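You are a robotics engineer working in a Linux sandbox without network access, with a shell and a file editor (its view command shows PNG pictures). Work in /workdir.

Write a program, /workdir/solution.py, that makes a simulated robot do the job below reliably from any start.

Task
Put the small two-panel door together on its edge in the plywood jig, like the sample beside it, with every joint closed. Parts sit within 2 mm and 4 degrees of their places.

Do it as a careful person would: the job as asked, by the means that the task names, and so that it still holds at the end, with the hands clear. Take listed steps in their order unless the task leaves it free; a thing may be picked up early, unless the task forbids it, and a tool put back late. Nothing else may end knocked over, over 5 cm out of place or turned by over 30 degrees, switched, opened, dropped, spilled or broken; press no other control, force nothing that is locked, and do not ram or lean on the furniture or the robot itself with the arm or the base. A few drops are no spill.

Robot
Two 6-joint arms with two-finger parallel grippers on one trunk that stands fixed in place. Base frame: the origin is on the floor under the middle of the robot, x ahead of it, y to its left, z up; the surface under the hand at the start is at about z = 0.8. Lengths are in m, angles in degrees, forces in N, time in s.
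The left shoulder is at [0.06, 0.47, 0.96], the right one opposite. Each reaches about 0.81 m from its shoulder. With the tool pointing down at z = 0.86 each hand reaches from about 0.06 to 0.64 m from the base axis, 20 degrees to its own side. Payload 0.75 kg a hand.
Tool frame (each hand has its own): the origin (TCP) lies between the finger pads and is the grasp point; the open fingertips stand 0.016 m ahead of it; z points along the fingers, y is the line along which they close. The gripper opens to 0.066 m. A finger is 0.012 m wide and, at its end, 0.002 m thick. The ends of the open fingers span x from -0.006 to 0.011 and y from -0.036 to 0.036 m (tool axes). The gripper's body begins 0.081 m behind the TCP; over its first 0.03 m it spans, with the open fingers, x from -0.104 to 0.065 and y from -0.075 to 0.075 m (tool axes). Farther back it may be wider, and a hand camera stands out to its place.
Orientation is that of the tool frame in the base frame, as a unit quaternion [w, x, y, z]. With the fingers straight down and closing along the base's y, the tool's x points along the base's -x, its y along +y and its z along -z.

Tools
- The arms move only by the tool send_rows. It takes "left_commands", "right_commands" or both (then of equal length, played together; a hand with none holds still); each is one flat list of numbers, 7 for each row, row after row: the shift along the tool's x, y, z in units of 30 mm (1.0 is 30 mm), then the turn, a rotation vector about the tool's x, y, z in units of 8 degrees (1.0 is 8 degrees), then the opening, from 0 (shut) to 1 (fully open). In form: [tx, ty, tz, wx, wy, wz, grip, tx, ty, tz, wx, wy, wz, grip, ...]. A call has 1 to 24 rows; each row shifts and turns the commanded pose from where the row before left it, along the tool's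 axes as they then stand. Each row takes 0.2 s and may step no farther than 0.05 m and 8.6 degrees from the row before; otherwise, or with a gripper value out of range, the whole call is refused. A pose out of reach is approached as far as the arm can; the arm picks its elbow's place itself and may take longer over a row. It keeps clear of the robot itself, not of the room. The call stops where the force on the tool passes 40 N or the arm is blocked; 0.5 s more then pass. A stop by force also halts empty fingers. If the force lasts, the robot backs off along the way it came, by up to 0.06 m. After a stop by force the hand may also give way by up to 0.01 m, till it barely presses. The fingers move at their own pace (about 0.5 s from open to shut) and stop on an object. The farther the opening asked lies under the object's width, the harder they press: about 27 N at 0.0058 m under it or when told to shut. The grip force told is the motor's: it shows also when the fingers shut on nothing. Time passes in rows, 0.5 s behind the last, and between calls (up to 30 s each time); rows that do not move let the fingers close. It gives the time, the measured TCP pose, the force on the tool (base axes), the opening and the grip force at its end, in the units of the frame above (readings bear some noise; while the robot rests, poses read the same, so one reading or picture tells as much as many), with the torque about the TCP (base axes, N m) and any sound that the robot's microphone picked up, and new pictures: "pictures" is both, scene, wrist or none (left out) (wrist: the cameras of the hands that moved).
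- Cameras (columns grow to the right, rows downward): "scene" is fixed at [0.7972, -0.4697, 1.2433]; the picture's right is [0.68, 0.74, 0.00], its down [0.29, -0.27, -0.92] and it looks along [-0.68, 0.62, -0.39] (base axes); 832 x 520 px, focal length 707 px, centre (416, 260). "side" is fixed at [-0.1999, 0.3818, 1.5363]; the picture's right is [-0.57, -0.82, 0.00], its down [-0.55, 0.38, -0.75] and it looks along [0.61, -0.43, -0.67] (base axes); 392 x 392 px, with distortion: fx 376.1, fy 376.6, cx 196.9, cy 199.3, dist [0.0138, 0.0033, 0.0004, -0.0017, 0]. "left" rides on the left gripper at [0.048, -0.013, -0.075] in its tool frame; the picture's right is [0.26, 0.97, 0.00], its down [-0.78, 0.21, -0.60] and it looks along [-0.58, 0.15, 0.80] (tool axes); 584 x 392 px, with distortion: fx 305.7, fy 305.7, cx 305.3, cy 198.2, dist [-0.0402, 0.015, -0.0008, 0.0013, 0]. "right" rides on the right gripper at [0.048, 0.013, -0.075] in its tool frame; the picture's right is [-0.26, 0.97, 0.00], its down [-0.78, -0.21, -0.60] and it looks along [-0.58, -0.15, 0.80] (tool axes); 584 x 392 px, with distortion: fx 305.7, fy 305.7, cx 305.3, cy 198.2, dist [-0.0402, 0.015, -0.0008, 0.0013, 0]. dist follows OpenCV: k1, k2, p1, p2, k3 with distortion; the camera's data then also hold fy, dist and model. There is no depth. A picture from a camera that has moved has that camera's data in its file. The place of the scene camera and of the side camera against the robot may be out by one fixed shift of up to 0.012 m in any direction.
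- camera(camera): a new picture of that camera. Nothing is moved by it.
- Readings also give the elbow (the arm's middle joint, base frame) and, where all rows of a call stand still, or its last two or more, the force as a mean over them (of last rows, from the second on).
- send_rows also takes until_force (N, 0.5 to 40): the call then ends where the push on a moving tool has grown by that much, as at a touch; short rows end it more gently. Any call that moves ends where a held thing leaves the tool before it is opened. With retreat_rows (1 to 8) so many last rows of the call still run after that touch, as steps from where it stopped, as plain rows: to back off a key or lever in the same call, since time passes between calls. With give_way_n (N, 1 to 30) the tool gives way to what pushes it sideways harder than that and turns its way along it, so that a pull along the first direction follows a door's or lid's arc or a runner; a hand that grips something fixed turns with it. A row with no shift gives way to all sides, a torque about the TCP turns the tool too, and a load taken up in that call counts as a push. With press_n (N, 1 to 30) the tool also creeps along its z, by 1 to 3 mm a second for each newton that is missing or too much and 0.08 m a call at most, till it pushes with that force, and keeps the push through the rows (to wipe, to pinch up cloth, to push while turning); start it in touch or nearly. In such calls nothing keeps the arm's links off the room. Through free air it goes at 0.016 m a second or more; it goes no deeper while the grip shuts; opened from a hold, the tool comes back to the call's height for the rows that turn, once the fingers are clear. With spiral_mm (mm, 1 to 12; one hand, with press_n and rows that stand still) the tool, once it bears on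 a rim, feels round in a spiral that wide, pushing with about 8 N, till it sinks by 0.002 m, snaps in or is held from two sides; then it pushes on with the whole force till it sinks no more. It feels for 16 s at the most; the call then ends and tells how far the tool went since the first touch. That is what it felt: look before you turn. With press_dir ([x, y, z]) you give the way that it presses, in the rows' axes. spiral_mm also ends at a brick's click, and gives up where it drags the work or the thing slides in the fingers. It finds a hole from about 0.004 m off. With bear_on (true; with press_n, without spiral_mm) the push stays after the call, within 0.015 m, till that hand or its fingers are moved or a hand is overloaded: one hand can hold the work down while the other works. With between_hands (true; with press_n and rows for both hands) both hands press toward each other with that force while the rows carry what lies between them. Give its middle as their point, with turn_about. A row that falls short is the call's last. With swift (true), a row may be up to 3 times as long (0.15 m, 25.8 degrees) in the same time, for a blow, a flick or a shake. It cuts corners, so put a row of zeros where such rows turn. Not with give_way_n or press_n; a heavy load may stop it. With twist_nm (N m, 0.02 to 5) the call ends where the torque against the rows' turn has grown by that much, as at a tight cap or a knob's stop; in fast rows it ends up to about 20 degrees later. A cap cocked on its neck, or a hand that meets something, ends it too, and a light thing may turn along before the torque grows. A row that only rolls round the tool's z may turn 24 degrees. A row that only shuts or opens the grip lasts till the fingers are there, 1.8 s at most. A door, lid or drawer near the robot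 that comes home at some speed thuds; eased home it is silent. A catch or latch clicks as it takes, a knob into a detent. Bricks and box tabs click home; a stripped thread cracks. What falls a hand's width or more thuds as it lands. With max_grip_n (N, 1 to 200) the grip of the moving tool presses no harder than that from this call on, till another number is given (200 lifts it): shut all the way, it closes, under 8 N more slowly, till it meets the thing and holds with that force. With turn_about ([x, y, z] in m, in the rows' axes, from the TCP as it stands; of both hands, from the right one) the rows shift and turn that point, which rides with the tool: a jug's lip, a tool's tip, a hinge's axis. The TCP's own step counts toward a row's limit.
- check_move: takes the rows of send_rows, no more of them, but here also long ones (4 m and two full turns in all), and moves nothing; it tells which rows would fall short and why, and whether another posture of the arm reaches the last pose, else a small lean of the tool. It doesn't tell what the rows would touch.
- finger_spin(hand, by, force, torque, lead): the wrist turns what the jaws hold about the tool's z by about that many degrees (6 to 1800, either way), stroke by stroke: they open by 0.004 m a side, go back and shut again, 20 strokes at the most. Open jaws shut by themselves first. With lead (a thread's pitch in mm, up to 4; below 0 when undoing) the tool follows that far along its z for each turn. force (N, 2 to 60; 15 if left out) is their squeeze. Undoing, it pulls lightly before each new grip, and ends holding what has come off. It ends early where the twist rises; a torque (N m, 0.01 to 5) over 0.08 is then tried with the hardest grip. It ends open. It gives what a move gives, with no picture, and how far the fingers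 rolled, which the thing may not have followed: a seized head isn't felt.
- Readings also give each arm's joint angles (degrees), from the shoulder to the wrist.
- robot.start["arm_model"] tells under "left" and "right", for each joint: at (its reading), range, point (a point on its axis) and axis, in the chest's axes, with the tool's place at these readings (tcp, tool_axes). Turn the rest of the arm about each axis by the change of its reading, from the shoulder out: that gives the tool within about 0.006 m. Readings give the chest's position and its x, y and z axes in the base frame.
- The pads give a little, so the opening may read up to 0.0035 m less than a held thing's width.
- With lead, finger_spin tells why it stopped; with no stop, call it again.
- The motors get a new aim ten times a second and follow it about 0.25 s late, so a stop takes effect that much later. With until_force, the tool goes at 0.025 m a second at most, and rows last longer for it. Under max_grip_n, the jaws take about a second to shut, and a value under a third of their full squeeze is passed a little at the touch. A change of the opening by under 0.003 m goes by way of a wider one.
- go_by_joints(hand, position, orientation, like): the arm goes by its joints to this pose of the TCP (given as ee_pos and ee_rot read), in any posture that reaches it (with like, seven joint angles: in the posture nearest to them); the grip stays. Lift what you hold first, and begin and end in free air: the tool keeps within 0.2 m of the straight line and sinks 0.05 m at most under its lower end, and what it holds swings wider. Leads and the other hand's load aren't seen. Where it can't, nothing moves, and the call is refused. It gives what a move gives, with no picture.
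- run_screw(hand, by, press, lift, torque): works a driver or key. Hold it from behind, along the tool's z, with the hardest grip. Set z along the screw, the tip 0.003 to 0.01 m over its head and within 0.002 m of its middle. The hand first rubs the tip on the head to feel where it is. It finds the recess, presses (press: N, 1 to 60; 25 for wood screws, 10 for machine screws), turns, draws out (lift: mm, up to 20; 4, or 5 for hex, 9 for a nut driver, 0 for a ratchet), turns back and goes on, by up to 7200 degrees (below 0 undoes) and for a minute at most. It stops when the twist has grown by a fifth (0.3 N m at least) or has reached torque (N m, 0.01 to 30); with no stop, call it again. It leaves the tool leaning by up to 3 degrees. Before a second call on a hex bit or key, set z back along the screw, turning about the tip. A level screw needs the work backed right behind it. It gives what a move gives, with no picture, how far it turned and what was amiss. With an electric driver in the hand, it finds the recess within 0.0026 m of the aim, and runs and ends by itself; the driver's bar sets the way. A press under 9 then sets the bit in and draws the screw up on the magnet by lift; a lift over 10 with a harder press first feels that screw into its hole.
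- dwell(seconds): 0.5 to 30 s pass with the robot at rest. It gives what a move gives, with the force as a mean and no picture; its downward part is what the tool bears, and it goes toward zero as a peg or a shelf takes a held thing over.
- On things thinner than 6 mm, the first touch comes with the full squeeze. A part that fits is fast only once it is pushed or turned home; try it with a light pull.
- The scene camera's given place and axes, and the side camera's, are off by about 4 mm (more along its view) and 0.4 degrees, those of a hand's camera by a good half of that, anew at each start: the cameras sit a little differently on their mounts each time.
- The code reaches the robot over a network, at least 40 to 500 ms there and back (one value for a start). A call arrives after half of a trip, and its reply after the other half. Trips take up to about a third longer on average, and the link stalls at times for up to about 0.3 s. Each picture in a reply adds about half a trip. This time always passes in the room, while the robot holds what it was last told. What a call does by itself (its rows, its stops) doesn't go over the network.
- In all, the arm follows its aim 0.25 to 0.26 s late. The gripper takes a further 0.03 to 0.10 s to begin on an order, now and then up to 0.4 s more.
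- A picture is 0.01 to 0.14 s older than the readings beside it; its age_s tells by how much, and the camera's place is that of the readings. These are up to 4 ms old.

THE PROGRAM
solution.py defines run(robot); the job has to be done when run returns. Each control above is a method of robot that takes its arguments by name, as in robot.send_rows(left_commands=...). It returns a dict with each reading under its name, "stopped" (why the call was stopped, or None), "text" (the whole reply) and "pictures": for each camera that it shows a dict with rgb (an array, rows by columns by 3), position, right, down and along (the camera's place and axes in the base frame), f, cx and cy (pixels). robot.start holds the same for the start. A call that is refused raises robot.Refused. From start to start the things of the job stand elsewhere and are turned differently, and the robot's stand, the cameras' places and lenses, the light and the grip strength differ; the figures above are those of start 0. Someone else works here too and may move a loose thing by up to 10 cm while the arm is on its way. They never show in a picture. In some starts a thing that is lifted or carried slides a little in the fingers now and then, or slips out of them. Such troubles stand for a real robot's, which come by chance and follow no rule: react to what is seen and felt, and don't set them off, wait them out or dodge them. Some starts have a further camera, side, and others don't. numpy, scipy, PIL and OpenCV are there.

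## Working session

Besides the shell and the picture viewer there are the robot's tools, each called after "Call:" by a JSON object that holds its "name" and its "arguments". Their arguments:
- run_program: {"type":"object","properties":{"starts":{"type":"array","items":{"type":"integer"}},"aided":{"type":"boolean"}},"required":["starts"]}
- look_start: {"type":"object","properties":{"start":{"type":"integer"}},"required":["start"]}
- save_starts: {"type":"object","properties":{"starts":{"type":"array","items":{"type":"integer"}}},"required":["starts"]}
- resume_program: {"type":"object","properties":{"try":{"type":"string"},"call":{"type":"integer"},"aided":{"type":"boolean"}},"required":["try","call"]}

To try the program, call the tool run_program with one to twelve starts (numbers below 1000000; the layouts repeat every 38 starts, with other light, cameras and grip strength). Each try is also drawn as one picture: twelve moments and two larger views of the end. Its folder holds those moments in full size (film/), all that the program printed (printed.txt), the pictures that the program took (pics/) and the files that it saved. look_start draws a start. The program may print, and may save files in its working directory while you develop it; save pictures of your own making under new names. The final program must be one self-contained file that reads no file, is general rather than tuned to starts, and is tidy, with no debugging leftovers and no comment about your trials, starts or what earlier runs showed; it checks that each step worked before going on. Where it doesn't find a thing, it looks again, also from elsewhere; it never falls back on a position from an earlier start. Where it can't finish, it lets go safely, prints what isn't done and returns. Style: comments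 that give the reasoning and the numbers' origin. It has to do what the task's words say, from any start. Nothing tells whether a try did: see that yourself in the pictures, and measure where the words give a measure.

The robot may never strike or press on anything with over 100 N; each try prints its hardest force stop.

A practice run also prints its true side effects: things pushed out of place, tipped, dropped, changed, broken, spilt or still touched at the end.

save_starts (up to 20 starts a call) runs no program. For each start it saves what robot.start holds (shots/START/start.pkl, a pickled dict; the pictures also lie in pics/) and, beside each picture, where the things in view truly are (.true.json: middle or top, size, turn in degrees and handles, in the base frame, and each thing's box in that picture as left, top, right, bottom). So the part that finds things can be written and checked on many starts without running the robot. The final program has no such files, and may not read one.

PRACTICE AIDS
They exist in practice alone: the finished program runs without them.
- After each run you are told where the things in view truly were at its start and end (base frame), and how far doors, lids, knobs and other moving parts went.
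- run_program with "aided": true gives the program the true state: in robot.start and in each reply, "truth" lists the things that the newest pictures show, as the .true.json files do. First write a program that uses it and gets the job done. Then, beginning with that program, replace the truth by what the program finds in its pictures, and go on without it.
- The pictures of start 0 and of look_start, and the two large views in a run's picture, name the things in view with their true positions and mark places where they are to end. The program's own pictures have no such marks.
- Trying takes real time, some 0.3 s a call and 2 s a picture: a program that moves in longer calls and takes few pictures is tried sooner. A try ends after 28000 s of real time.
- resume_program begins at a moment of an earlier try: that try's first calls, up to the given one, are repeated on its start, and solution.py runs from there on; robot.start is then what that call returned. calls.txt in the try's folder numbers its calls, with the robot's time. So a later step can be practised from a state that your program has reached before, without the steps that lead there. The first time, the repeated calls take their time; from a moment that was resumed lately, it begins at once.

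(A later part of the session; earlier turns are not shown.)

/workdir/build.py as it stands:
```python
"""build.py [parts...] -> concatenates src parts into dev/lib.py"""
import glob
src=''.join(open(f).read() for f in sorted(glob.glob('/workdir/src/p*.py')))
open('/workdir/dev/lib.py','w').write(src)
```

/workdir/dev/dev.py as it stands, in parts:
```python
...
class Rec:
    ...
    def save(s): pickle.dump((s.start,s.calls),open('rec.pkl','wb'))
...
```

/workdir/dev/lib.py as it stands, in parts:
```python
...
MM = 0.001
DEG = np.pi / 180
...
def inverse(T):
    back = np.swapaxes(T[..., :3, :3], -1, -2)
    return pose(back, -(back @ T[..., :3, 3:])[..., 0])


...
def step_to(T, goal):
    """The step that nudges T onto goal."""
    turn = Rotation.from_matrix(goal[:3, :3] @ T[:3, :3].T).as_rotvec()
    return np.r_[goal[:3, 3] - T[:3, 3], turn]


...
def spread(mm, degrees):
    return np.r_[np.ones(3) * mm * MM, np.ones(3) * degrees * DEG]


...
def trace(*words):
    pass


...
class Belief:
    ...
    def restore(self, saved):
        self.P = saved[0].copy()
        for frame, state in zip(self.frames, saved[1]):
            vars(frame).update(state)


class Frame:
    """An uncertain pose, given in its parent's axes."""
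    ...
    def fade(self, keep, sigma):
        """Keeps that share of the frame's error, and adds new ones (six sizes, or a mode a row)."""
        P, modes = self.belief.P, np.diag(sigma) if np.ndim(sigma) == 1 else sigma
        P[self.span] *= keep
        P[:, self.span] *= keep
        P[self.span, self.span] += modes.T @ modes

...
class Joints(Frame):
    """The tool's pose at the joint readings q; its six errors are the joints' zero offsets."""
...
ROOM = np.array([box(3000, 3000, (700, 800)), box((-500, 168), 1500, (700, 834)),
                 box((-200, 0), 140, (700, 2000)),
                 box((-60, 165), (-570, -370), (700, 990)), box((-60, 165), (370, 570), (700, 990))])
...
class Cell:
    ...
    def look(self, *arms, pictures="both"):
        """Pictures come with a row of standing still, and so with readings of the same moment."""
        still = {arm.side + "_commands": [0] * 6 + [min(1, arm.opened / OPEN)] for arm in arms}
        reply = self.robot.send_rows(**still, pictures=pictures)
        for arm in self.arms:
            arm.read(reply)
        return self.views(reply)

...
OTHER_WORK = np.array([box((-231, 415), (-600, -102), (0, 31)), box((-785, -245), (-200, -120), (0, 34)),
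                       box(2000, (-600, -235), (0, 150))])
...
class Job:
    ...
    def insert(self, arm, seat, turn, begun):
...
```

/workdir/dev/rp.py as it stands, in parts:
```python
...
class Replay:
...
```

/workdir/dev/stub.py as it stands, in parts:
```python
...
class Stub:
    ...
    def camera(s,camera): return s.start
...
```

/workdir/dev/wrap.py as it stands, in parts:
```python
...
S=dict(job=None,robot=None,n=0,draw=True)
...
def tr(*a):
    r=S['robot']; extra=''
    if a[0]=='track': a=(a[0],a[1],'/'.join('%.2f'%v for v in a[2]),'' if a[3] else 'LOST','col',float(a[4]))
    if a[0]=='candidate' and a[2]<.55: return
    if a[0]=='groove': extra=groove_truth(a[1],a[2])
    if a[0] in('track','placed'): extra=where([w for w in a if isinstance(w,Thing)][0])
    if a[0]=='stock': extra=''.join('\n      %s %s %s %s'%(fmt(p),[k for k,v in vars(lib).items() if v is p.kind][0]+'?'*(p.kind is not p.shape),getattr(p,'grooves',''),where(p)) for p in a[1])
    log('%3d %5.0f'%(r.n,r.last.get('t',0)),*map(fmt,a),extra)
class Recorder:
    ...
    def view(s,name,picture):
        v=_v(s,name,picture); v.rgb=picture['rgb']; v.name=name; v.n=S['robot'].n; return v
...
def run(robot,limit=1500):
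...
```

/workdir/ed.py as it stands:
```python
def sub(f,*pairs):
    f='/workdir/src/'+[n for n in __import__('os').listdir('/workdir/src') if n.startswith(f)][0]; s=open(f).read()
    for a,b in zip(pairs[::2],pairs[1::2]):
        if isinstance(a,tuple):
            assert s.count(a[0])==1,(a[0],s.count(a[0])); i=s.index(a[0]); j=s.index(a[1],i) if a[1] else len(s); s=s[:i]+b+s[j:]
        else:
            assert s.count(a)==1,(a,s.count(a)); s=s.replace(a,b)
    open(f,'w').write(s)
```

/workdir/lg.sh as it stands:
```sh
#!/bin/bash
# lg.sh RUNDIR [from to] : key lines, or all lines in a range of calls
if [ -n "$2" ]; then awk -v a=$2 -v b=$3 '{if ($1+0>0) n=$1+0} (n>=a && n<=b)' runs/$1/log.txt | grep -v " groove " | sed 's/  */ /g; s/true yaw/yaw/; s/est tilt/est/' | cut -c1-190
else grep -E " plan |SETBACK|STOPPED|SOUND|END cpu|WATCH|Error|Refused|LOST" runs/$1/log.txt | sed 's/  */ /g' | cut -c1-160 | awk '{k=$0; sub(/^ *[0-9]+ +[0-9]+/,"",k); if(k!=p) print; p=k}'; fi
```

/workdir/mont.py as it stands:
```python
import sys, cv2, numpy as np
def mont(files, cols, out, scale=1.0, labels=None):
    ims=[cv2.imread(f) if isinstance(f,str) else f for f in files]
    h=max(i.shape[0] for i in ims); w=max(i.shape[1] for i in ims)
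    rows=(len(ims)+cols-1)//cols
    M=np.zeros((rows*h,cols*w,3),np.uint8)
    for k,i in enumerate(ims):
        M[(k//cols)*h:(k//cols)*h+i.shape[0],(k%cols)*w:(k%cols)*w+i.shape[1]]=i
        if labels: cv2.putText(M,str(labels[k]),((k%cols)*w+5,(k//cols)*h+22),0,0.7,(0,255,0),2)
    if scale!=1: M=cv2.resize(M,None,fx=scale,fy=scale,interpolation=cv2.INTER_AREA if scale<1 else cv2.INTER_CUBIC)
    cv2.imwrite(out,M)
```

```bash
cd /workdir/dev && cat > cal4.py <<'E'
"""shadow test: loosened camera fits beside the plain ones"""
import os; os.environ['OPENBLAS_NUM_THREADS']='1'
import sys; sys.path.insert(0,'/workdir/dev')
RUN=sys.argv[1]; upto=int(sys.argv[2])
os.makedirs('/tmp/rp'+RUN,exist_ok=True); os.chdir('/tmp/rp'+RUN)
import wrap, rp
from dev import *
wrap.S['replay']=True; wrap.S['draw']=False
_m=Cell.match; _f=lib.fit; last={}
def fit(*a): last['o']=_f(*a); return last['o']
lib.fit=fit
def match(s,frame,pairs,least):
    arm=next((a for a in s.arms if a.camera is frame),None)
    if not arm: return _m(s,frame,pairs,least)
    saved=s.belief.save(); o=_m(s,frame,pairs,least); cnt=last['o'][1]; after=s.belief.save(); T=inverse(s.fixtures[0].T)@frame.T
    rng=s.rng; s.rng=np.random.default_rng(1); txt=''
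    if o<.92 and cnt>=20:
        for size in (.25,.6):
            s.belief.restore(saved)
            arm.base.fade(1,size*np.r_[10*MM,6*MM,6*MM,np.full(3,.6*DEG)]); arm.joints.fade(1,size*np.array([1,1,1,2.5,2.5,2])*DEG); arm.camera.fade(1,size*spread(4,.3))
            sh=_m(s,frame,pairs,0); d=step_to(T,inverse(s.fixtures[0].T)@frame.T)
            txt+=' | %.2f %3d %5.1fmm %4.1fdeg'%(sh,last['o'][1],np.linalg.norm(d[:3])*1e3,np.linalg.norm(d[3:])/DEG)
    s.rng=rng; s.belief.restore(after)
    print(RUN,wrap.S['robot'].n,arm.side,'%.2f'%o,cnt,txt,'LOAD' if arm.load else '',flush=True)
    return o
Cell.match=match
try: wrap.run(rp.Replay(RUN,upto))
except rp.End: pass
E
(for r in 73 75 78 ; do timeout 500 python cal4.py 023_start$r 400 > /tmp/c4_$r.txt 2>&1; done) & (for r in 74 79 109; do timeout 500 python cal4.py 023_start$r 400 > /tmp/c4_$r.txt 2>&1; done) &
cd /workdir; for r in 99 107 109 77 72; do echo == $r; ./lg.sh 023_start$r; done
```

```text
== 99
 15 62 plan drag stile#34 left [-23.16 -9.03 0. ] 
 24 89 plan bottom stile stile#34 0.71 left [] [stile#34] 
 41 129 plan right rail rail#36 1.34 right [] [] 
 64 209 plan cross rail rail#35 0.71 right [] [] 
 82 267 plan left rail rail#37 5.87 right [] [] 
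 89 288 STOPPED stopped in row 9 (right hand): the held thing left the tool; the commanded pose is now the measured one t: 288.0 | left_ee_pos: [0.3006, 0.5119,
 89 288 SETBACK the right arm was stopped (stopped in row 9 (right hand): the held thing left the tool; the commanded pose is now the measured one) 
103 348 track stile#33 0.06/0.08/0.37 LOST col 0.36 at [ 16.5 158.7 17.88] rv [ -5.4 -179.73 4.61] ERR [-25.5 -17.3 0.88] true yaw -93.0 tilt 180 est tilt 177.1
103 348 plan left rail rail#37 7.10 right [] [] 
130 427 plan left panel panel#39 1.02 left [] [] 
147 482 track panel#39 0.00 LOST col 1.00 at [-158.59 132.67 127.75] rv [ -74.34 -28.4 -104.14] ERR [-1.59 -1.33 -0.25] true yaw 162.0 tilt 67 est tilt 67.1
167 533 plan left panel panel#38 1.33 left [] [] 
175 557 track panel#38 0.53 LOST col 0.96 at [253.16 63.87 84.13] rv [-0.93 14.92 1.65] ERR [4.16 2.87 3.13] true yaw -90.0 tilt 1 est tilt 15.0
180 568 SETBACK the panel did not come up as it should 
195 628 plan left panel panel#38 1.37 left [] [] 
222 698 plan top stile stile#33 0.45 left [] [] 
252 792 END cpu 60.81 
== 107
 16 61 plan bottom stile stile#33 0.68 left [] [stile#33] 
 40 112 plan right rail rail#37 5.76 right [rail#36] [rail#35] 
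 43 130 track rail#36 0.12/0.21/0.19 LOST col 0.13 at [-346.5 -15.95 20.97] rv [-62.16 76.86 -39.43] ERR [37.5 66.05 11.97] true yaw -161.0 tilt 90 est tilt 96.
 43 130 SETBACK the rail is not where it was 
 56 180 track rail#36 0.18/0.22/0.20 LOST col 0.06 at [-337.91 -12.41 16.66] rv [-61.62 80.36 -41.04] ERR [ 35.09 -70.41 7.66] true yaw 79.0 tilt 90 est tilt 98
 56 180 plan right rail rail#37 5.42 right [rail#35] [rail#35] 
 68 218 plan cross rail rail#35 1.35 right [] [] 
 99 306 plan cross rail rail#37 1.56 right [] [] 
121 370 plan cross rail rail#36 2.20 right [] [] 
138 410 plan left panel panel#39 0.50 left [] [] 
163 475 plan right panel panel#38 2.17 left [] [] 
191 542 plan top stile stile#34 0.26 left [] [] 
215 607 END cpu 60.59 
== 109
 15 62 plan bottom stile stile#33 3.35 right [] [stile#33] 
 51 147 plan cross rail rail#35 1.05 right [] [] 
 75 223 plan right rail rail#37 1.89 right [] [] 
 95 285 plan left rail rail#36 2.42 right [] [] 
116 348 plan left panel panel#39 0.92 left [] [] 
146 432 track rail#35 0.66/0.72/0.77 LOST col 1.00 at [ 0.62 -0.38 96.78] rv [ -1.46 179.75 0.63] ERR [-0.38 0.62 -0.22] true yaw 90.0 tilt 179 est tilt 179.5
149 439 plan right panel panel#38 3.78 left [] [] 
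174 522 track rail#36 0.00/0.00/0.00 LOST col 0.91 at [113.15 -0.7 96.54] rv [ -0.2 -179.88 -2.06] ERR [ 0.15 -0.7 -0.46] true yaw -90.0 tilt 180 est tilt 178.7
186 550 plan top stile stile#34 0.26 right [] [] 
196 584 track rail#36 0.00/0.00/0.00 LOST col 1.00 at [113.13 -0.69 96.54] rv [ -0.2 -179.89 -2.05] ERR [ 0.13 -0.69 -0.46] true yaw -90.0 tilt 180 est tilt 178
215 646 END cpu 46.24 
== 77
 16 61 plan bottom stile stile#33 0.56 right [] [stile#33] 
 42 118 plan right rail rail#36 0.91 right [] [] 
 58 169 track rail#36 0.69/0.67/0.64 LOST col 0.80 at [ 0.53 -0.71 96.68] rv [ 1.72 -0.08 0.35] ERR [ 0.53 0.29 -0.32] true yaw -90.0 tilt 1 est tilt 1.7
 82 215 plan left rail rail#37 1.34 right [] [] 
 90 244 STOPPED stopped in row 9 (right hand): the held thing left the tool; the commanded pose is now the measured one t: 243.6 | left_ee_pos: [0.2999, 0.5116,
 90 244 SETBACK the right arm was stopped (stopped in row 9 (right hand): the held thing left the tool; the commanded pose is now the measured one) 
105 294 plan left rail rail#37 1.37 right [] [] 
113 323 track stile#33 0.00/0.00/0.00 LOST col 1.00 at [-0.62 0.46 29.72] rv [ -0.05 0.71 179.99] ERR [0.38 0.46 0.72] true yaw 90.0 tilt 0 est tilt 0.5
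118 332 track stile#33 0.00/0.00/0.00 LOST col 1.00 at [-0.62 0.46 29.71] rv [ -0.05 0.69 179.99] ERR [0.38 0.46 0.71] true yaw 90.0 tilt 0 est tilt 0.4
121 337 plan right rail rail#35 2.22 right [] [] 
130 361 track stile#33 0.00/0.00/0.00 LOST col 1.00 at [-0.64 0.48 29.71] rv [ -0.05 0.67 179.98] ERR [0.36 0.48 0.71] true yaw 90.0 tilt 0 est tilt 0.4
135 369 track stile#33 0.00/0.00/0.00 LOST col 1.00 at [-0.64 0.48 29.71] rv [ -0.05 0.67 179.98] ERR [ 0.36 0.48 -0.29] true yaw 90.0 tilt 0 est tilt 0.4
138 374 plan right panel panel#39 1.76 right [] [] 
166 444 track rail#37 0.00/0.00/0.00 LOST col 1.00 at [112.16 0.12 97.04] rv [ 0.18 179.78 0.39] ERR [0.16 0.12 0.04] true yaw -89.0 tilt 180 est tilt 179.7
169 450 plan left panel panel#38 3.82 left [] [] 
176 471 track panel#38 0.00 LOST col 0.98 at [251.61 63.15 104.21] rv [0.57 0.03 0.28] ERR [ 0.61 1.15 -0.79] true yaw -90.0 tilt 1 est tilt 0.6
180 484 SETBACK the left arm cannot go straight there 
227 625 plan top stile stile#34 0.27 right [] [] 
253 701 END cpu 59.40 
== 72
 15 63 plan bottom stile stile#33 0.61 right [] [stile#33] 
 32 109 plan cross rail rail#37 1.78 right [] [] 
 50 160 plan left rail rail#36 3.13 right [] [] 
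 70 214 plan right rail rail#35 4.43 right [] [] 
 89 263 plan left panel panel#39 0.89 left [] [] 
102 304 track rail#36 0.00/0.00/0.00 LOST col 1.00 at [112.89 -0.09 96.64] rv [ -0.59 -0.43 179.61] ERR [ 0.89 -0.09 -0.36] true yaw -90.0 tilt 180 est tilt 0.5
118 338 plan right panel panel#38 3.80 left [] [] 
155 443 plan top stile stile#34 0.23 right [] [] 
164 472 STOPPED stopped in row 9 (right hand): the held thing left the tool; the commanded pose is now the measured one t: 471.6 | left_ee_pos: [0.2995, 0.5141,
164 472 SETBACK the right arm was stopped (stopped in row 9 (right hand): the held thing left the tool; the commanded pose is now the measured one) 
179 530 plan top stile stile#34 0.18 right [] [] 
189 565 track rail#36 0.00/0.00/0.00 LOST col 1.00 at [113.06 -0.02 96.99] rv [ 0.2 0.05 179.86] ERR [ 0.06 -0.02 -0.01] true yaw -90.0 tilt 180 est tilt 0.1
210 630 END cpu 45.99 
```

```bash
cd /workdir; ./lg.sh 023_start77 169 200; echo; ./lg.sh 023_start99 167 182
```

```text
169 450 track panel#39 0.77/0.79/0.78 col 0.94 at [-56.1 -0.02 96.19] rv [ 0.18 -0.07 -0.22] ERR [-1.1 -0.02 0.19] yaw -90.0 tilt 0 est 0.2
169 450 placed right panel panel#39 True at [-56.1 -0.02 96.19] rv [ 0.18 -0.07 -0.22] ERR [-1.1 -0.02 0.19] yaw -90.0 tilt 0 est 0.2
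169 450 plan left panel panel#38 3.82 left [] [] 
172 463 track panel#38 0.86 col 0.97 at [250.47 62.16 60.72] rv [0.4 0.19 0.18] ERR [ 0.47 0.16 -0.28] yaw -90.0 tilt 0 est 0.4
174 467 grasp panel#38 left [0.1 1.16 0.19] [-0. -0.71 -0.7 ] [[-12. 0. 39.]] 13.00 
176 471 track panel#38 0.00 LOST col 0.98 at [251.61 63.15 104.21] rv [0.57 0.03 0.28] ERR [ 0.61 1.15 -0.79] yaw -90.0 tilt 1 est 0.6
176 471 deliver left [left panel] [4.88 inf inf inf] 
179 483 observer 5.22 150 [-230.18 20.48 29.14] 
180 484 track rail#36 0.91 col 1.00 at [-0.5 0.13 97.41] rv [ 0.23 0.27 -0.33] ERR [-0.5 0.13 0.41] yaw -90.0 tilt 0 est 0.4
180 484 track rail#37 0.74/0.84/0.88 col 1.00 at [112.11 -0.74 97.94] rv [ -2.47 179.34 0.95] ERR [ 0.11 -0.74 0.94] yaw -89.0 tilt 180 est 179.1
180 484 track rail#35 0.76/0.78/0.77 col 0.95 at [-113.16 -0.13 97.2 ] rv [-0.01 0.12 -0.37] ERR [-1.16 -0.13 0.2 ] yaw 90.0 tilt 180 est 0.1
180 484 track panel#38 0.84/0.87/0.89 col 0.97 at [ 56.31 -1.05 239.65] rv [-0.27 2.54 -0.22] ERR [ 0.31 -0.05 1.65] yaw -89.0 tilt 3 est 2.6
180 484 see panel#38 [ 1.62 -1.56 145.2 1.95 -1.65 141.22] 0.38 
180 484 SETBACK the left arm cannot go straight there 
180 484 deliver left [left panel] [inf inf inf inf] 
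186 509 track panel#38 0.84 col 0.91 at [-108.85 96.32 178.94] rv [-118.01 7.07 -98.01] ERR [ 3.15 -0.68 3.94] yaw -157.0 tilt 94 est 97.1
188 513 grasp panel#38 right [-0.13 1.21 0.55] [-0.07 0.93 0.35] [[-12. 0. -39.]] 13.00 
194 526 track panel#38 0.84 col 0.86 at [-111.17 94.43 177.98] rv [-116.31 8.02 -99.69] ERR [-0.17 -0.57 2.98] yaw -157.0 tilt 93 est 95.4
194 526 deliver right [left panel] [inf 1.4 inf inf] 
198 541 observer 5.36 150 [-232.82 18.69 4.45] 
199 542 track rail#36 0.88 col 1.00 at [-0.48 0.08 97.39] rv [ 0.13 0.3 -0.32] ERR [-0.48 0.08 0.39] yaw -90.0 tilt 0 est 0.3
199 542 track rail#37 0.88 col 1.00 at [112.48 -0.74 97.62] rv [ -4.36 179.63 1.19] ERR [ 0.48 -0.74 0.62] yaw -89.0 tilt 180 est 179.2
199 542 track rail#35 0.86 col 1.00 at [-113.26 -0.17 97.12] rv [-0.13 0.1 -0.11] ERR [-1.26 -0.17 0.12] yaw 90.0 tilt 180 est 0.2
199 542 track panel#38 0.93 col 1.00 at [ 52.66 1.76 239.55] rv [-179.44 -0.27 -2.83] ERR [-0.34 0.76 0.55] yaw -90.0 tilt 178 est 178.1
199 542 see panel#38 [ -1.69 -0.87 141.66 -1.98 -0.91 144.5 ] 0.34 

167 533 track panel#39 0.85/0.81/0.84 col 0.91 at [-55.11 -0.43 96.09] rv [ -0.61 -179.57 -0.31] ERR [-0.11 -0.43 0.09] yaw 90.0 tilt 180 est 179.5
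167 533 placed right panel panel#39 True at [-55.11 -0.43 96.09] rv [ -0.61 -179.57 -0.31] ERR [-0.11 -0.43 0.09] yaw 90.0 tilt 180 est 179.5
167 533 plan left panel panel#38 1.33 left [] [] 
171 548 track panel#38 0.80 col 1.00 at [249.99 62.52 60.69] rv [ 0.44 0.05 -0.18] ERR [-0.01 0.52 -0.31] yaw -90.0 tilt 0 est 0.4
173 553 grasp panel#38 left [-0.27 1.43 0.69] [-0. 0.38 -0.92] [[ 0. 0. 30.]] 13.00 
175 557 track panel#38 0.53 LOST col 0.96 at [253.16 63.87 84.13] rv [-0.93 14.92 1.65] ERR [4.16 2.87 3.13] yaw -90.0 tilt 1 est 15.0
180 568 SETBACK the panel did not come up as it should 
```

```bash
sleep 240; cat /tmp/c4_*.txt | grep -c . ; cat /tmp/c4_*.txt | grep '|' | awk '{m=($7>$12)?$7:$12; if (m>$4+0.04) print}'; echo; grep -h diverged /tmp/c4_*; cat /tmp/c4_*.txt | grep -c '|'; pgrep -f cal4 | wc -l
```

```text
367
023_start109 79 right 0.83 205  | 0.82 202   0.4mm  0.1deg | 0.88 207   0.7mm  0.2deg 
023_start109 149 left 0.84 83  | 0.87  81   3.7mm  0.3deg | 0.90  82   4.1mm  0.4deg 
023_start109 186 right 0.85 148  | 1.00 147   2.8mm  0.5deg | 1.00 146   3.2mm  0.6deg 
023_start109 189 right 0.82 52  | 1.00  49   2.0mm  0.3deg | 0.84  48   1.9mm  0.4deg 
023_start109 193 right 0.78 50  | 0.98  50   1.2mm  0.2deg | 1.00  49   3.6mm  0.5deg LOAD
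023_start73 124 left 0.90 124  | 0.97 125   2.3mm  0.4deg | 0.97 127   3.4mm  0.8deg 
023_start73 160 left 0.70 48  | 0.75  48   2.0mm  0.1deg | 0.72  44   2.5mm  1.0deg LOAD
023_start73 166 left 0.75 46  | 0.85  45   2.7mm  0.4deg | 0.92  46  10.0mm  1.7deg LOAD
023_start73 169 left 0.70 43  | 0.74  42   2.4mm  0.4deg | 0.76  42   4.1mm  0.8deg 
023_start74 19 right 0.88 249  | 0.95 249   0.9mm  0.1deg | 0.95 249   1.0mm  0.1deg 
023_start74 106 left 0.87 240  | 0.91 238   2.0mm  0.5deg | 0.92 237   2.5mm  0.7deg LOAD
023_start74 133 left 0.80 122  | 0.97 121   2.6mm  0.3deg | 0.94 127   2.0mm  0.4deg 
023_start74 170 right 0.81 164  | 0.89 157   2.5mm  0.5deg | 0.90 159   3.6mm  0.8deg 
023_start74 180 right 0.85 103  | 0.88 107   3.7mm  0.4deg | 0.90 106   6.7mm  0.9deg LOAD
023_start75 62 right 0.84 338  | 0.90 340   0.8mm  0.2deg | 0.90 341   0.8mm  0.2deg LOAD
023_start75 66 right 0.80 304  | 0.92 303   1.0mm  0.1deg | 0.92 304   1.0mm  0.2deg LOAD
023_start75 91 right 0.56 76  | 0.67  81   1.4mm  1.5deg | 0.69  81   2.7mm  1.9deg LOAD
023_start75 109 right 0.82 156  | 0.95 157   2.9mm  0.6deg | 0.95 157   3.8mm  0.8deg 
023_start75 174 right 0.87 106  | 0.94 104   0.9mm  0.1deg | 0.93 104   1.4mm  0.2deg 
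023_start78 16 right 0.90 168  | 0.96 165   2.0mm  0.7deg | 0.98 164   4.1mm  1.5deg 
023_start78 20 right 0.86 128  | 0.98 125   2.2mm  0.7deg | 0.98 123   4.4mm  1.4deg LOAD
023_start78 75 right 0.87 70  | 1.00  71   2.6mm  0.2deg | 1.00  71   3.0mm  0.2deg 
023_start78 125 right 0.84 170  | 0.89 170   1.0mm  0.2deg | 0.85 168   3.2mm  0.8deg LOAD
023_start78 148 right 0.63 76  | 0.67  77   2.3mm  0.2deg | 0.92  77   5.1mm  0.5deg 
023_start78 152 right 0.57 81  | 0.58  79   1.9mm  0.2deg | 0.90  83   5.5mm  0.4deg LOAD
023_start78 155 right 0.78 86  | 0.93  84   6.9mm  0.8deg | 0.91  85  10.7mm  1.4deg LOAD
023_start78 158 right 0.83 86  | 0.96  85   6.0mm  0.7deg | 0.89  85  10.4mm  1.4deg LOAD
023_start78 164 right 0.81 97  | 0.94  97   5.8mm  0.8deg | 0.92  97   8.8mm  1.2deg LOAD
023_start78 173 right 0.86 150  | 0.91 148   1.8mm  0.3deg | 0.91 147   3.0mm  0.4deg 
023_start79 99 right 0.83 247  | 0.85 248   0.2mm  0.0deg | 0.92 246   0.7mm  0.2deg 
023_start79 106 right 0.63 66  | 0.59  69   3.1mm  0.6deg | 0.73  69   1.9mm  1.9deg LOAD
023_start79 161 right 0.79 132  | 0.80 130   0.6mm  0.1deg | 0.89 154   3.7mm  0.7deg 
023_start79 169 right 0.84 185  | 0.93 184   1.4mm  0.2deg | 0.93 185   1.9mm  0.2deg LOAD

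142
0
```

```bash
cd /workdir && cat > /tmp/e.py <<'E'
import sys; sys.path.insert(0,'/workdir')
from ed import sub
sub('p4','''        self.base = Frame(belief, self.nominal, np.r_[10 * MM, 6 * MM, 6 * MM, np.full(3, 0.6 * DEG)])
        self.joints = Joints(belief, np.eye(4), np.array([1, 1, 1, 2.5, 2.5, 2]) * DEG, self.base)
        self.tool = Frame(belief, np.eye(4), spread(0, 0), self.joints)
''','''        self.base = Frame(belief, self.nominal, spread(0, 0))
        self.joints = Joints(belief, np.eye(4), spread(0, 0), self.base)
        self.tool = Frame(belief, np.eye(4), spread(0, 0), self.joints)
''','''        self.camera = Frame(belief, mount, spread(4, 0.3), self.tool)
''','''        self.camera = Frame(belief, mount, spread(0, 0), self.tool)
        self.distrust(1)
''','''    def read(self, reply):
''','''    def distrust(self, share):
        """Adds that share of how far off the base, the joints and the mount may be at a start."""
        self.base.fade(1, share * np.r_[10 * MM, 6 * MM, 6 * MM, np.full(3, 0.6 * DEG)])
        self.joints.fade(1, share * np.array([1, 1, 1, 2.5, 2.5, 2]) * DEG)
        self.camera.fade(1, share * spread(4, 0.3))

    def read(self, reply):
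''')
sub('p5','''self.lost, self.furniture = [], [], [], [(ROOM, np.eye(4))]
''','''self.lost, self.around = [], [], [], []
''','''    def keep(self, camera):
''','''    @property
    def furniture(self):
        """The room, and then what stands round the station and is known against the jig."""
        return [(ROOM, np.eye(4))] + [(boxes, self.fixtures[0].T) for boxes in self.around]

    def keep(self, camera):
''','''        self.furniture.append((boxes, self.fixtures[0].T))
''','''        self.around.append(boxes)
''','''            self.furniture.pop()''','''            self.around.pop()''',
'''    def match(self, frame, pairs, least):''','''    def match(self, frame, pairs, least, fewest=20):''',
'''        if share < least or count < 20:
            self.belief.restore(saved)
        return share * (count >= 20)
''','''        if share < least or count < fewest:
            self.belief.restore(saved)
        return share * (count >= fewest)
''',
('''    def views(self, reply, least=0.65):''','''    def look('''),'''    def locate(self, arm, view, least):
        """Places a hand's camera by the fixtures in its picture.

        A search may end on a half-right fit, so a poor one is run again. If many edges are in
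        sight and none fit, the arm's offsets have been learnt wrongly, and are learnt anew.
        """
        saved = kept = self.belief.save()
        best, pairs = 0, [(view, thing) for thing in self.fixtures]
        for doubt, fewest, needed in ((0, 20, least), (0, 100, least), (0.25, 100, 0.85), (0.6, 100, 0.85)):
            if best <= (0 if doubt else 0.9):
                self.belief.restore(saved)
                arm.distrust(doubt)
                share = self.match(arm.camera, pairs, 0, fewest)
                if share > max(best, needed):
                    best, kept = share, self.belief.save()
                    if doubt:
                        trace("RELEARNT", arm.side, doubt, share)
        self.belief.restore(kept)

    def views(self, reply, least=0.65):
        views = {name: self.view(name, reply["pictures"][name]) for name in self.cameras if name in reply["pictures"]}
        for arm in self.arms:
            if arm.side in views:
                self.locate(arm, views[arm.side], least)
        return list(views.values())

''')
sub('p5','''                    if doubt:
                        trace("RELEARNT", arm.side, doubt, share)
''','''                    trace("RELEARNT" if doubt else "located", arm.side, doubt, fewest, share)
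''')
sub('p6','''    cell.furniture.append((OTHER_WORK, cell.fixtures[0].T))''','''    cell.around.append(OTHER_WORK)''')
E
python /tmp/e.py && python build.py && grep -n furniture dev/mock*.py dev/stub.py; sed -i 's/| plan |SETBACK/XX/; s/ plan |SETBACK|/ plan |RELEARNT|SETBACK|/' lg.sh; sed -i "s/    if a\[0\]=='candidate' and a\[2\]<.55: return/    if a[0]=='candidate' and a[2]<.55 or a[0]=='located' and a[3]==20: return/" dev/wrap.py; cd dev; sed -i 's/def match(s,frame,pairs,least):/def match(s,frame,pairs,least,*a):/; s/o=_m(s,frame,pairs,least)/o=_m(s,frame,pairs,least,*a)/' cal.py;  timeout 300 python cal.py 023_start104 15; cat /tmp/rp/log.txt
```

```text
dev/mock2.py:55:    c.fixtures=[Thing(c.belief,nm,s,J@T,spread(0,0)) for nm,s,T in STATION]; c.furniture.append((OTHER_WORK,J))
0 scene 0.96 440 step [ 8.7  6.9 -5.2 -0.2 -0.  -0.3] sd [27.5 17.2  8.   0.5  0.5  1.6]
3 left 0.94 805 step [ 1.6 15.4 -0.7 -1.2  1.5  3.2] sd [16.5 13.3 12.8  2.6  2.8  2.4] off [ 0.3 -0.2  0.1 -0.5 -2.3 -1.6] q [-36.  18.  80. -19.  81. -45.]
4 left 0.92 626 step [ 2.2 -2.9  1.   0.1  0.4  0.3] sd [4.6 4.2 3.5 0.5 0.8 0.5] off [ 0.3  0.   0.8 -1.  -2.7 -1.6] q [  7. -12. 121. -53.  85. -32.]
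5 left 0.94 668 step [-2.1  1.3  0.9 -0.1 -0.   0.1] sd [4.2 4.5 2.2 0.4 0.4 0.3] off [ 0.2  0.1  0.7 -1.1 -2.8 -1.7] q [ -18.   29.   54.  -28.   92. -134.]
6 left 0.93 730 step [-0.3  0.5  0.2 -0.1 -0.1  0.1] sd [1.1 1.  0.8 0.1 0.3 0.1] off [ 0.2  0.2  0.6 -1.  -2.7 -1.8] q [-63.  44.  31.   1. 113. -82.]
9 right 0.84 411 step [  3.3   6.3 -13.2  -1.1   3.5  -0.7] sd [15.8 12.3 14.8  2.7  2.7  2.6] off [ 0.3  0.3  0.2 -3.3 -0.1  0.7] q [33. 31. 52. 42. 90. 77.]
9 right 0.94 396 step [ 10.7   7.3 -15.6  -1.3   4.8  -0.7] sd [15.8 12.3 14.8  2.7  2.7  2.6] off [ 0.6  0.3  0.3 -4.3  0.   1.3] q [33. 31. 52. 42. 90. 77.]
diverged at 10
10 right 0.91 433 step [ 1.3  1.3  2.8 -1.  -0.5 -0.4] sd [6.2 3.2 4.1 0.8 0.8 0.7] off [ 0.6  0.2 -0.5 -5.3  0.7  1.6] q [ 67.  27.  60.  -1.  67. 127.]
12 right 0.85 340 step [ 0.1 -5.3  4.   0.1  0.1  0.1] sd [3.4 2.6 3.  0.3 0.3 0.2] off [ 0.7  0.6 -0.7 -5.4  0.7  1.7] q [ 66. -23. 118.  -5.  69.  73.]
12 right 0.86 340 step [ 0.1 -5.3  4.   0.1  0.1  0.1] sd [3.4 2.6 3.  0.3 0.3 0.2] off [ 0.7  0.6 -0.7 -5.4  0.7  1.7] q [ 66. -23. 118.  -5.  69.  73.]
  9    39 located right 0 100 0.94 
 12    51 located right 0 100 0.86 
Traceback (most recent call last):
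  File "/workdir/dev/wrap.py", line 76, in run
    try: lib.run(robot)
         ~~~~~~~^^^^^^^
  File "/workdir/dev/lib.py", line 2333, in run
    job.work()
    ~~~~~~~~^^
  File "/workdir/dev/lib.py", line 2297, in work
    if not self.next_step():
           ~~~~~~~~~~~~~~^^
  File "/workdir/dev/lib.py", line 2281, in next_step
    self.take_stock(whole_bench(cell))
    ~~~~~~~~~~~~~~~^^^^^^^^^^^^^^^^^^^
  File "/workdir/dev/lib.py", line 2014, in take_stock
    views = survey(cell, plan)
  File "/workdir/dev/lib.py", line 1200, in survey
    view, = cell.views(cell.travel(arm, Q[worth.argmax()], pictures="wrist"), 0.55)
    ^^^^^
ValueError: not enough values to unpack (expected 1, got 0)

 14    60 END cpu 2.62 Traceback (most recent call last):
  File "/workdir/dev/cal.py", line 24, in <module>
    try: wrap.run(rp.Replay(RUN,upto))
         ~~~~~~~~^^^^^^^^^^^^^^^^^^^^^
  File "/workdir/dev/wrap.py", line 76, in run
    try: lib.run(robot)
         ~~~~~~~^^^^^^^
  File "/workdir/dev/lib.py", line 2333, in run
    job.work()
    ~~~~~~~~^^
  File "/workdir/dev/lib.py", line 2297, in work
    if not self.next_step():
           ~~~~~~~~~~~~~~^^
  File "/workdir/dev/lib.py", line 2281, in next_step
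    self.take_stock(whole_bench(cell))
    ~~~~~~~~~~~~~~~^^^^^^^^^^^^^^^^^^^
  File "/workdir/dev/lib.py", line 2014, in take_stock
    views = survey(cell, plan)
  File "/workdir/dev/lib.py", line 1200, in survey
    view, = cell.views(cell.travel(arm, Q[worth.argmax()], pictures="wrist"), 0.55)
    ^^^^^
ValueError: not enough values to unpack (expected 1, got 0)
```

```bash
cd /workdir && sed -i 's/c.furniture.append((OTHER_WORK,J))/c.around.append(OTHER_WORK)/' dev/mock2.py; n=0; for d in runs/0[12]*; do if [ -f $d/log.txt ] && grep -q " grasp " $d/log.txt; then n=$((n+1)); awk -v d=$d '/ grasp /{p=$4; g=$1; c[substr($4,1,4)]++} /STOPPED.*left the tool/{print d, "LEFT", p, $1-g} /SETBACK.*(did not come up|slipped)/{print d,"SLID",p,$1-g}' $d/log.txt; fi; done; echo $n runs; cat runs/0[12]*/log.txt | awk '/ grasp /{c[substr($4,1,4)]++} END{for(k in c) print k,c[k]}'
```

```text
runs/016_start7 LEFT stile#30 3
runs/017_start7 LEFT stile#34 3
runs/017_start7 LEFT stile#33 12
runs/019_start39 LEFT stile#34 3
runs/019_start39 LEFT stile#33 3
runs/019_start41 LEFT rail#36 2
runs/019_start45 LEFT rail#35 2
runs/019_start46 LEFT rail#36 3
runs/020_start50 LEFT rail#37 3
runs/020_start50 LEFT panel#38 2
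runs/020_start50 LEFT stile#34 4
runs/020_start53 LEFT panel#38 2
runs/020_start61 LEFT rail#37 2
runs/022_start57 LEFT rail#35 3
runs/022_start61 LEFT stile#33 3
runs/023_start72 LEFT stile#34 3
runs/023_start77 LEFT rail#37 2
runs/023_start99 LEFT rail#37 2
runs/023_start99 SLID panel#38 7
62 runs
stil 181
rail 216
pane 126
```

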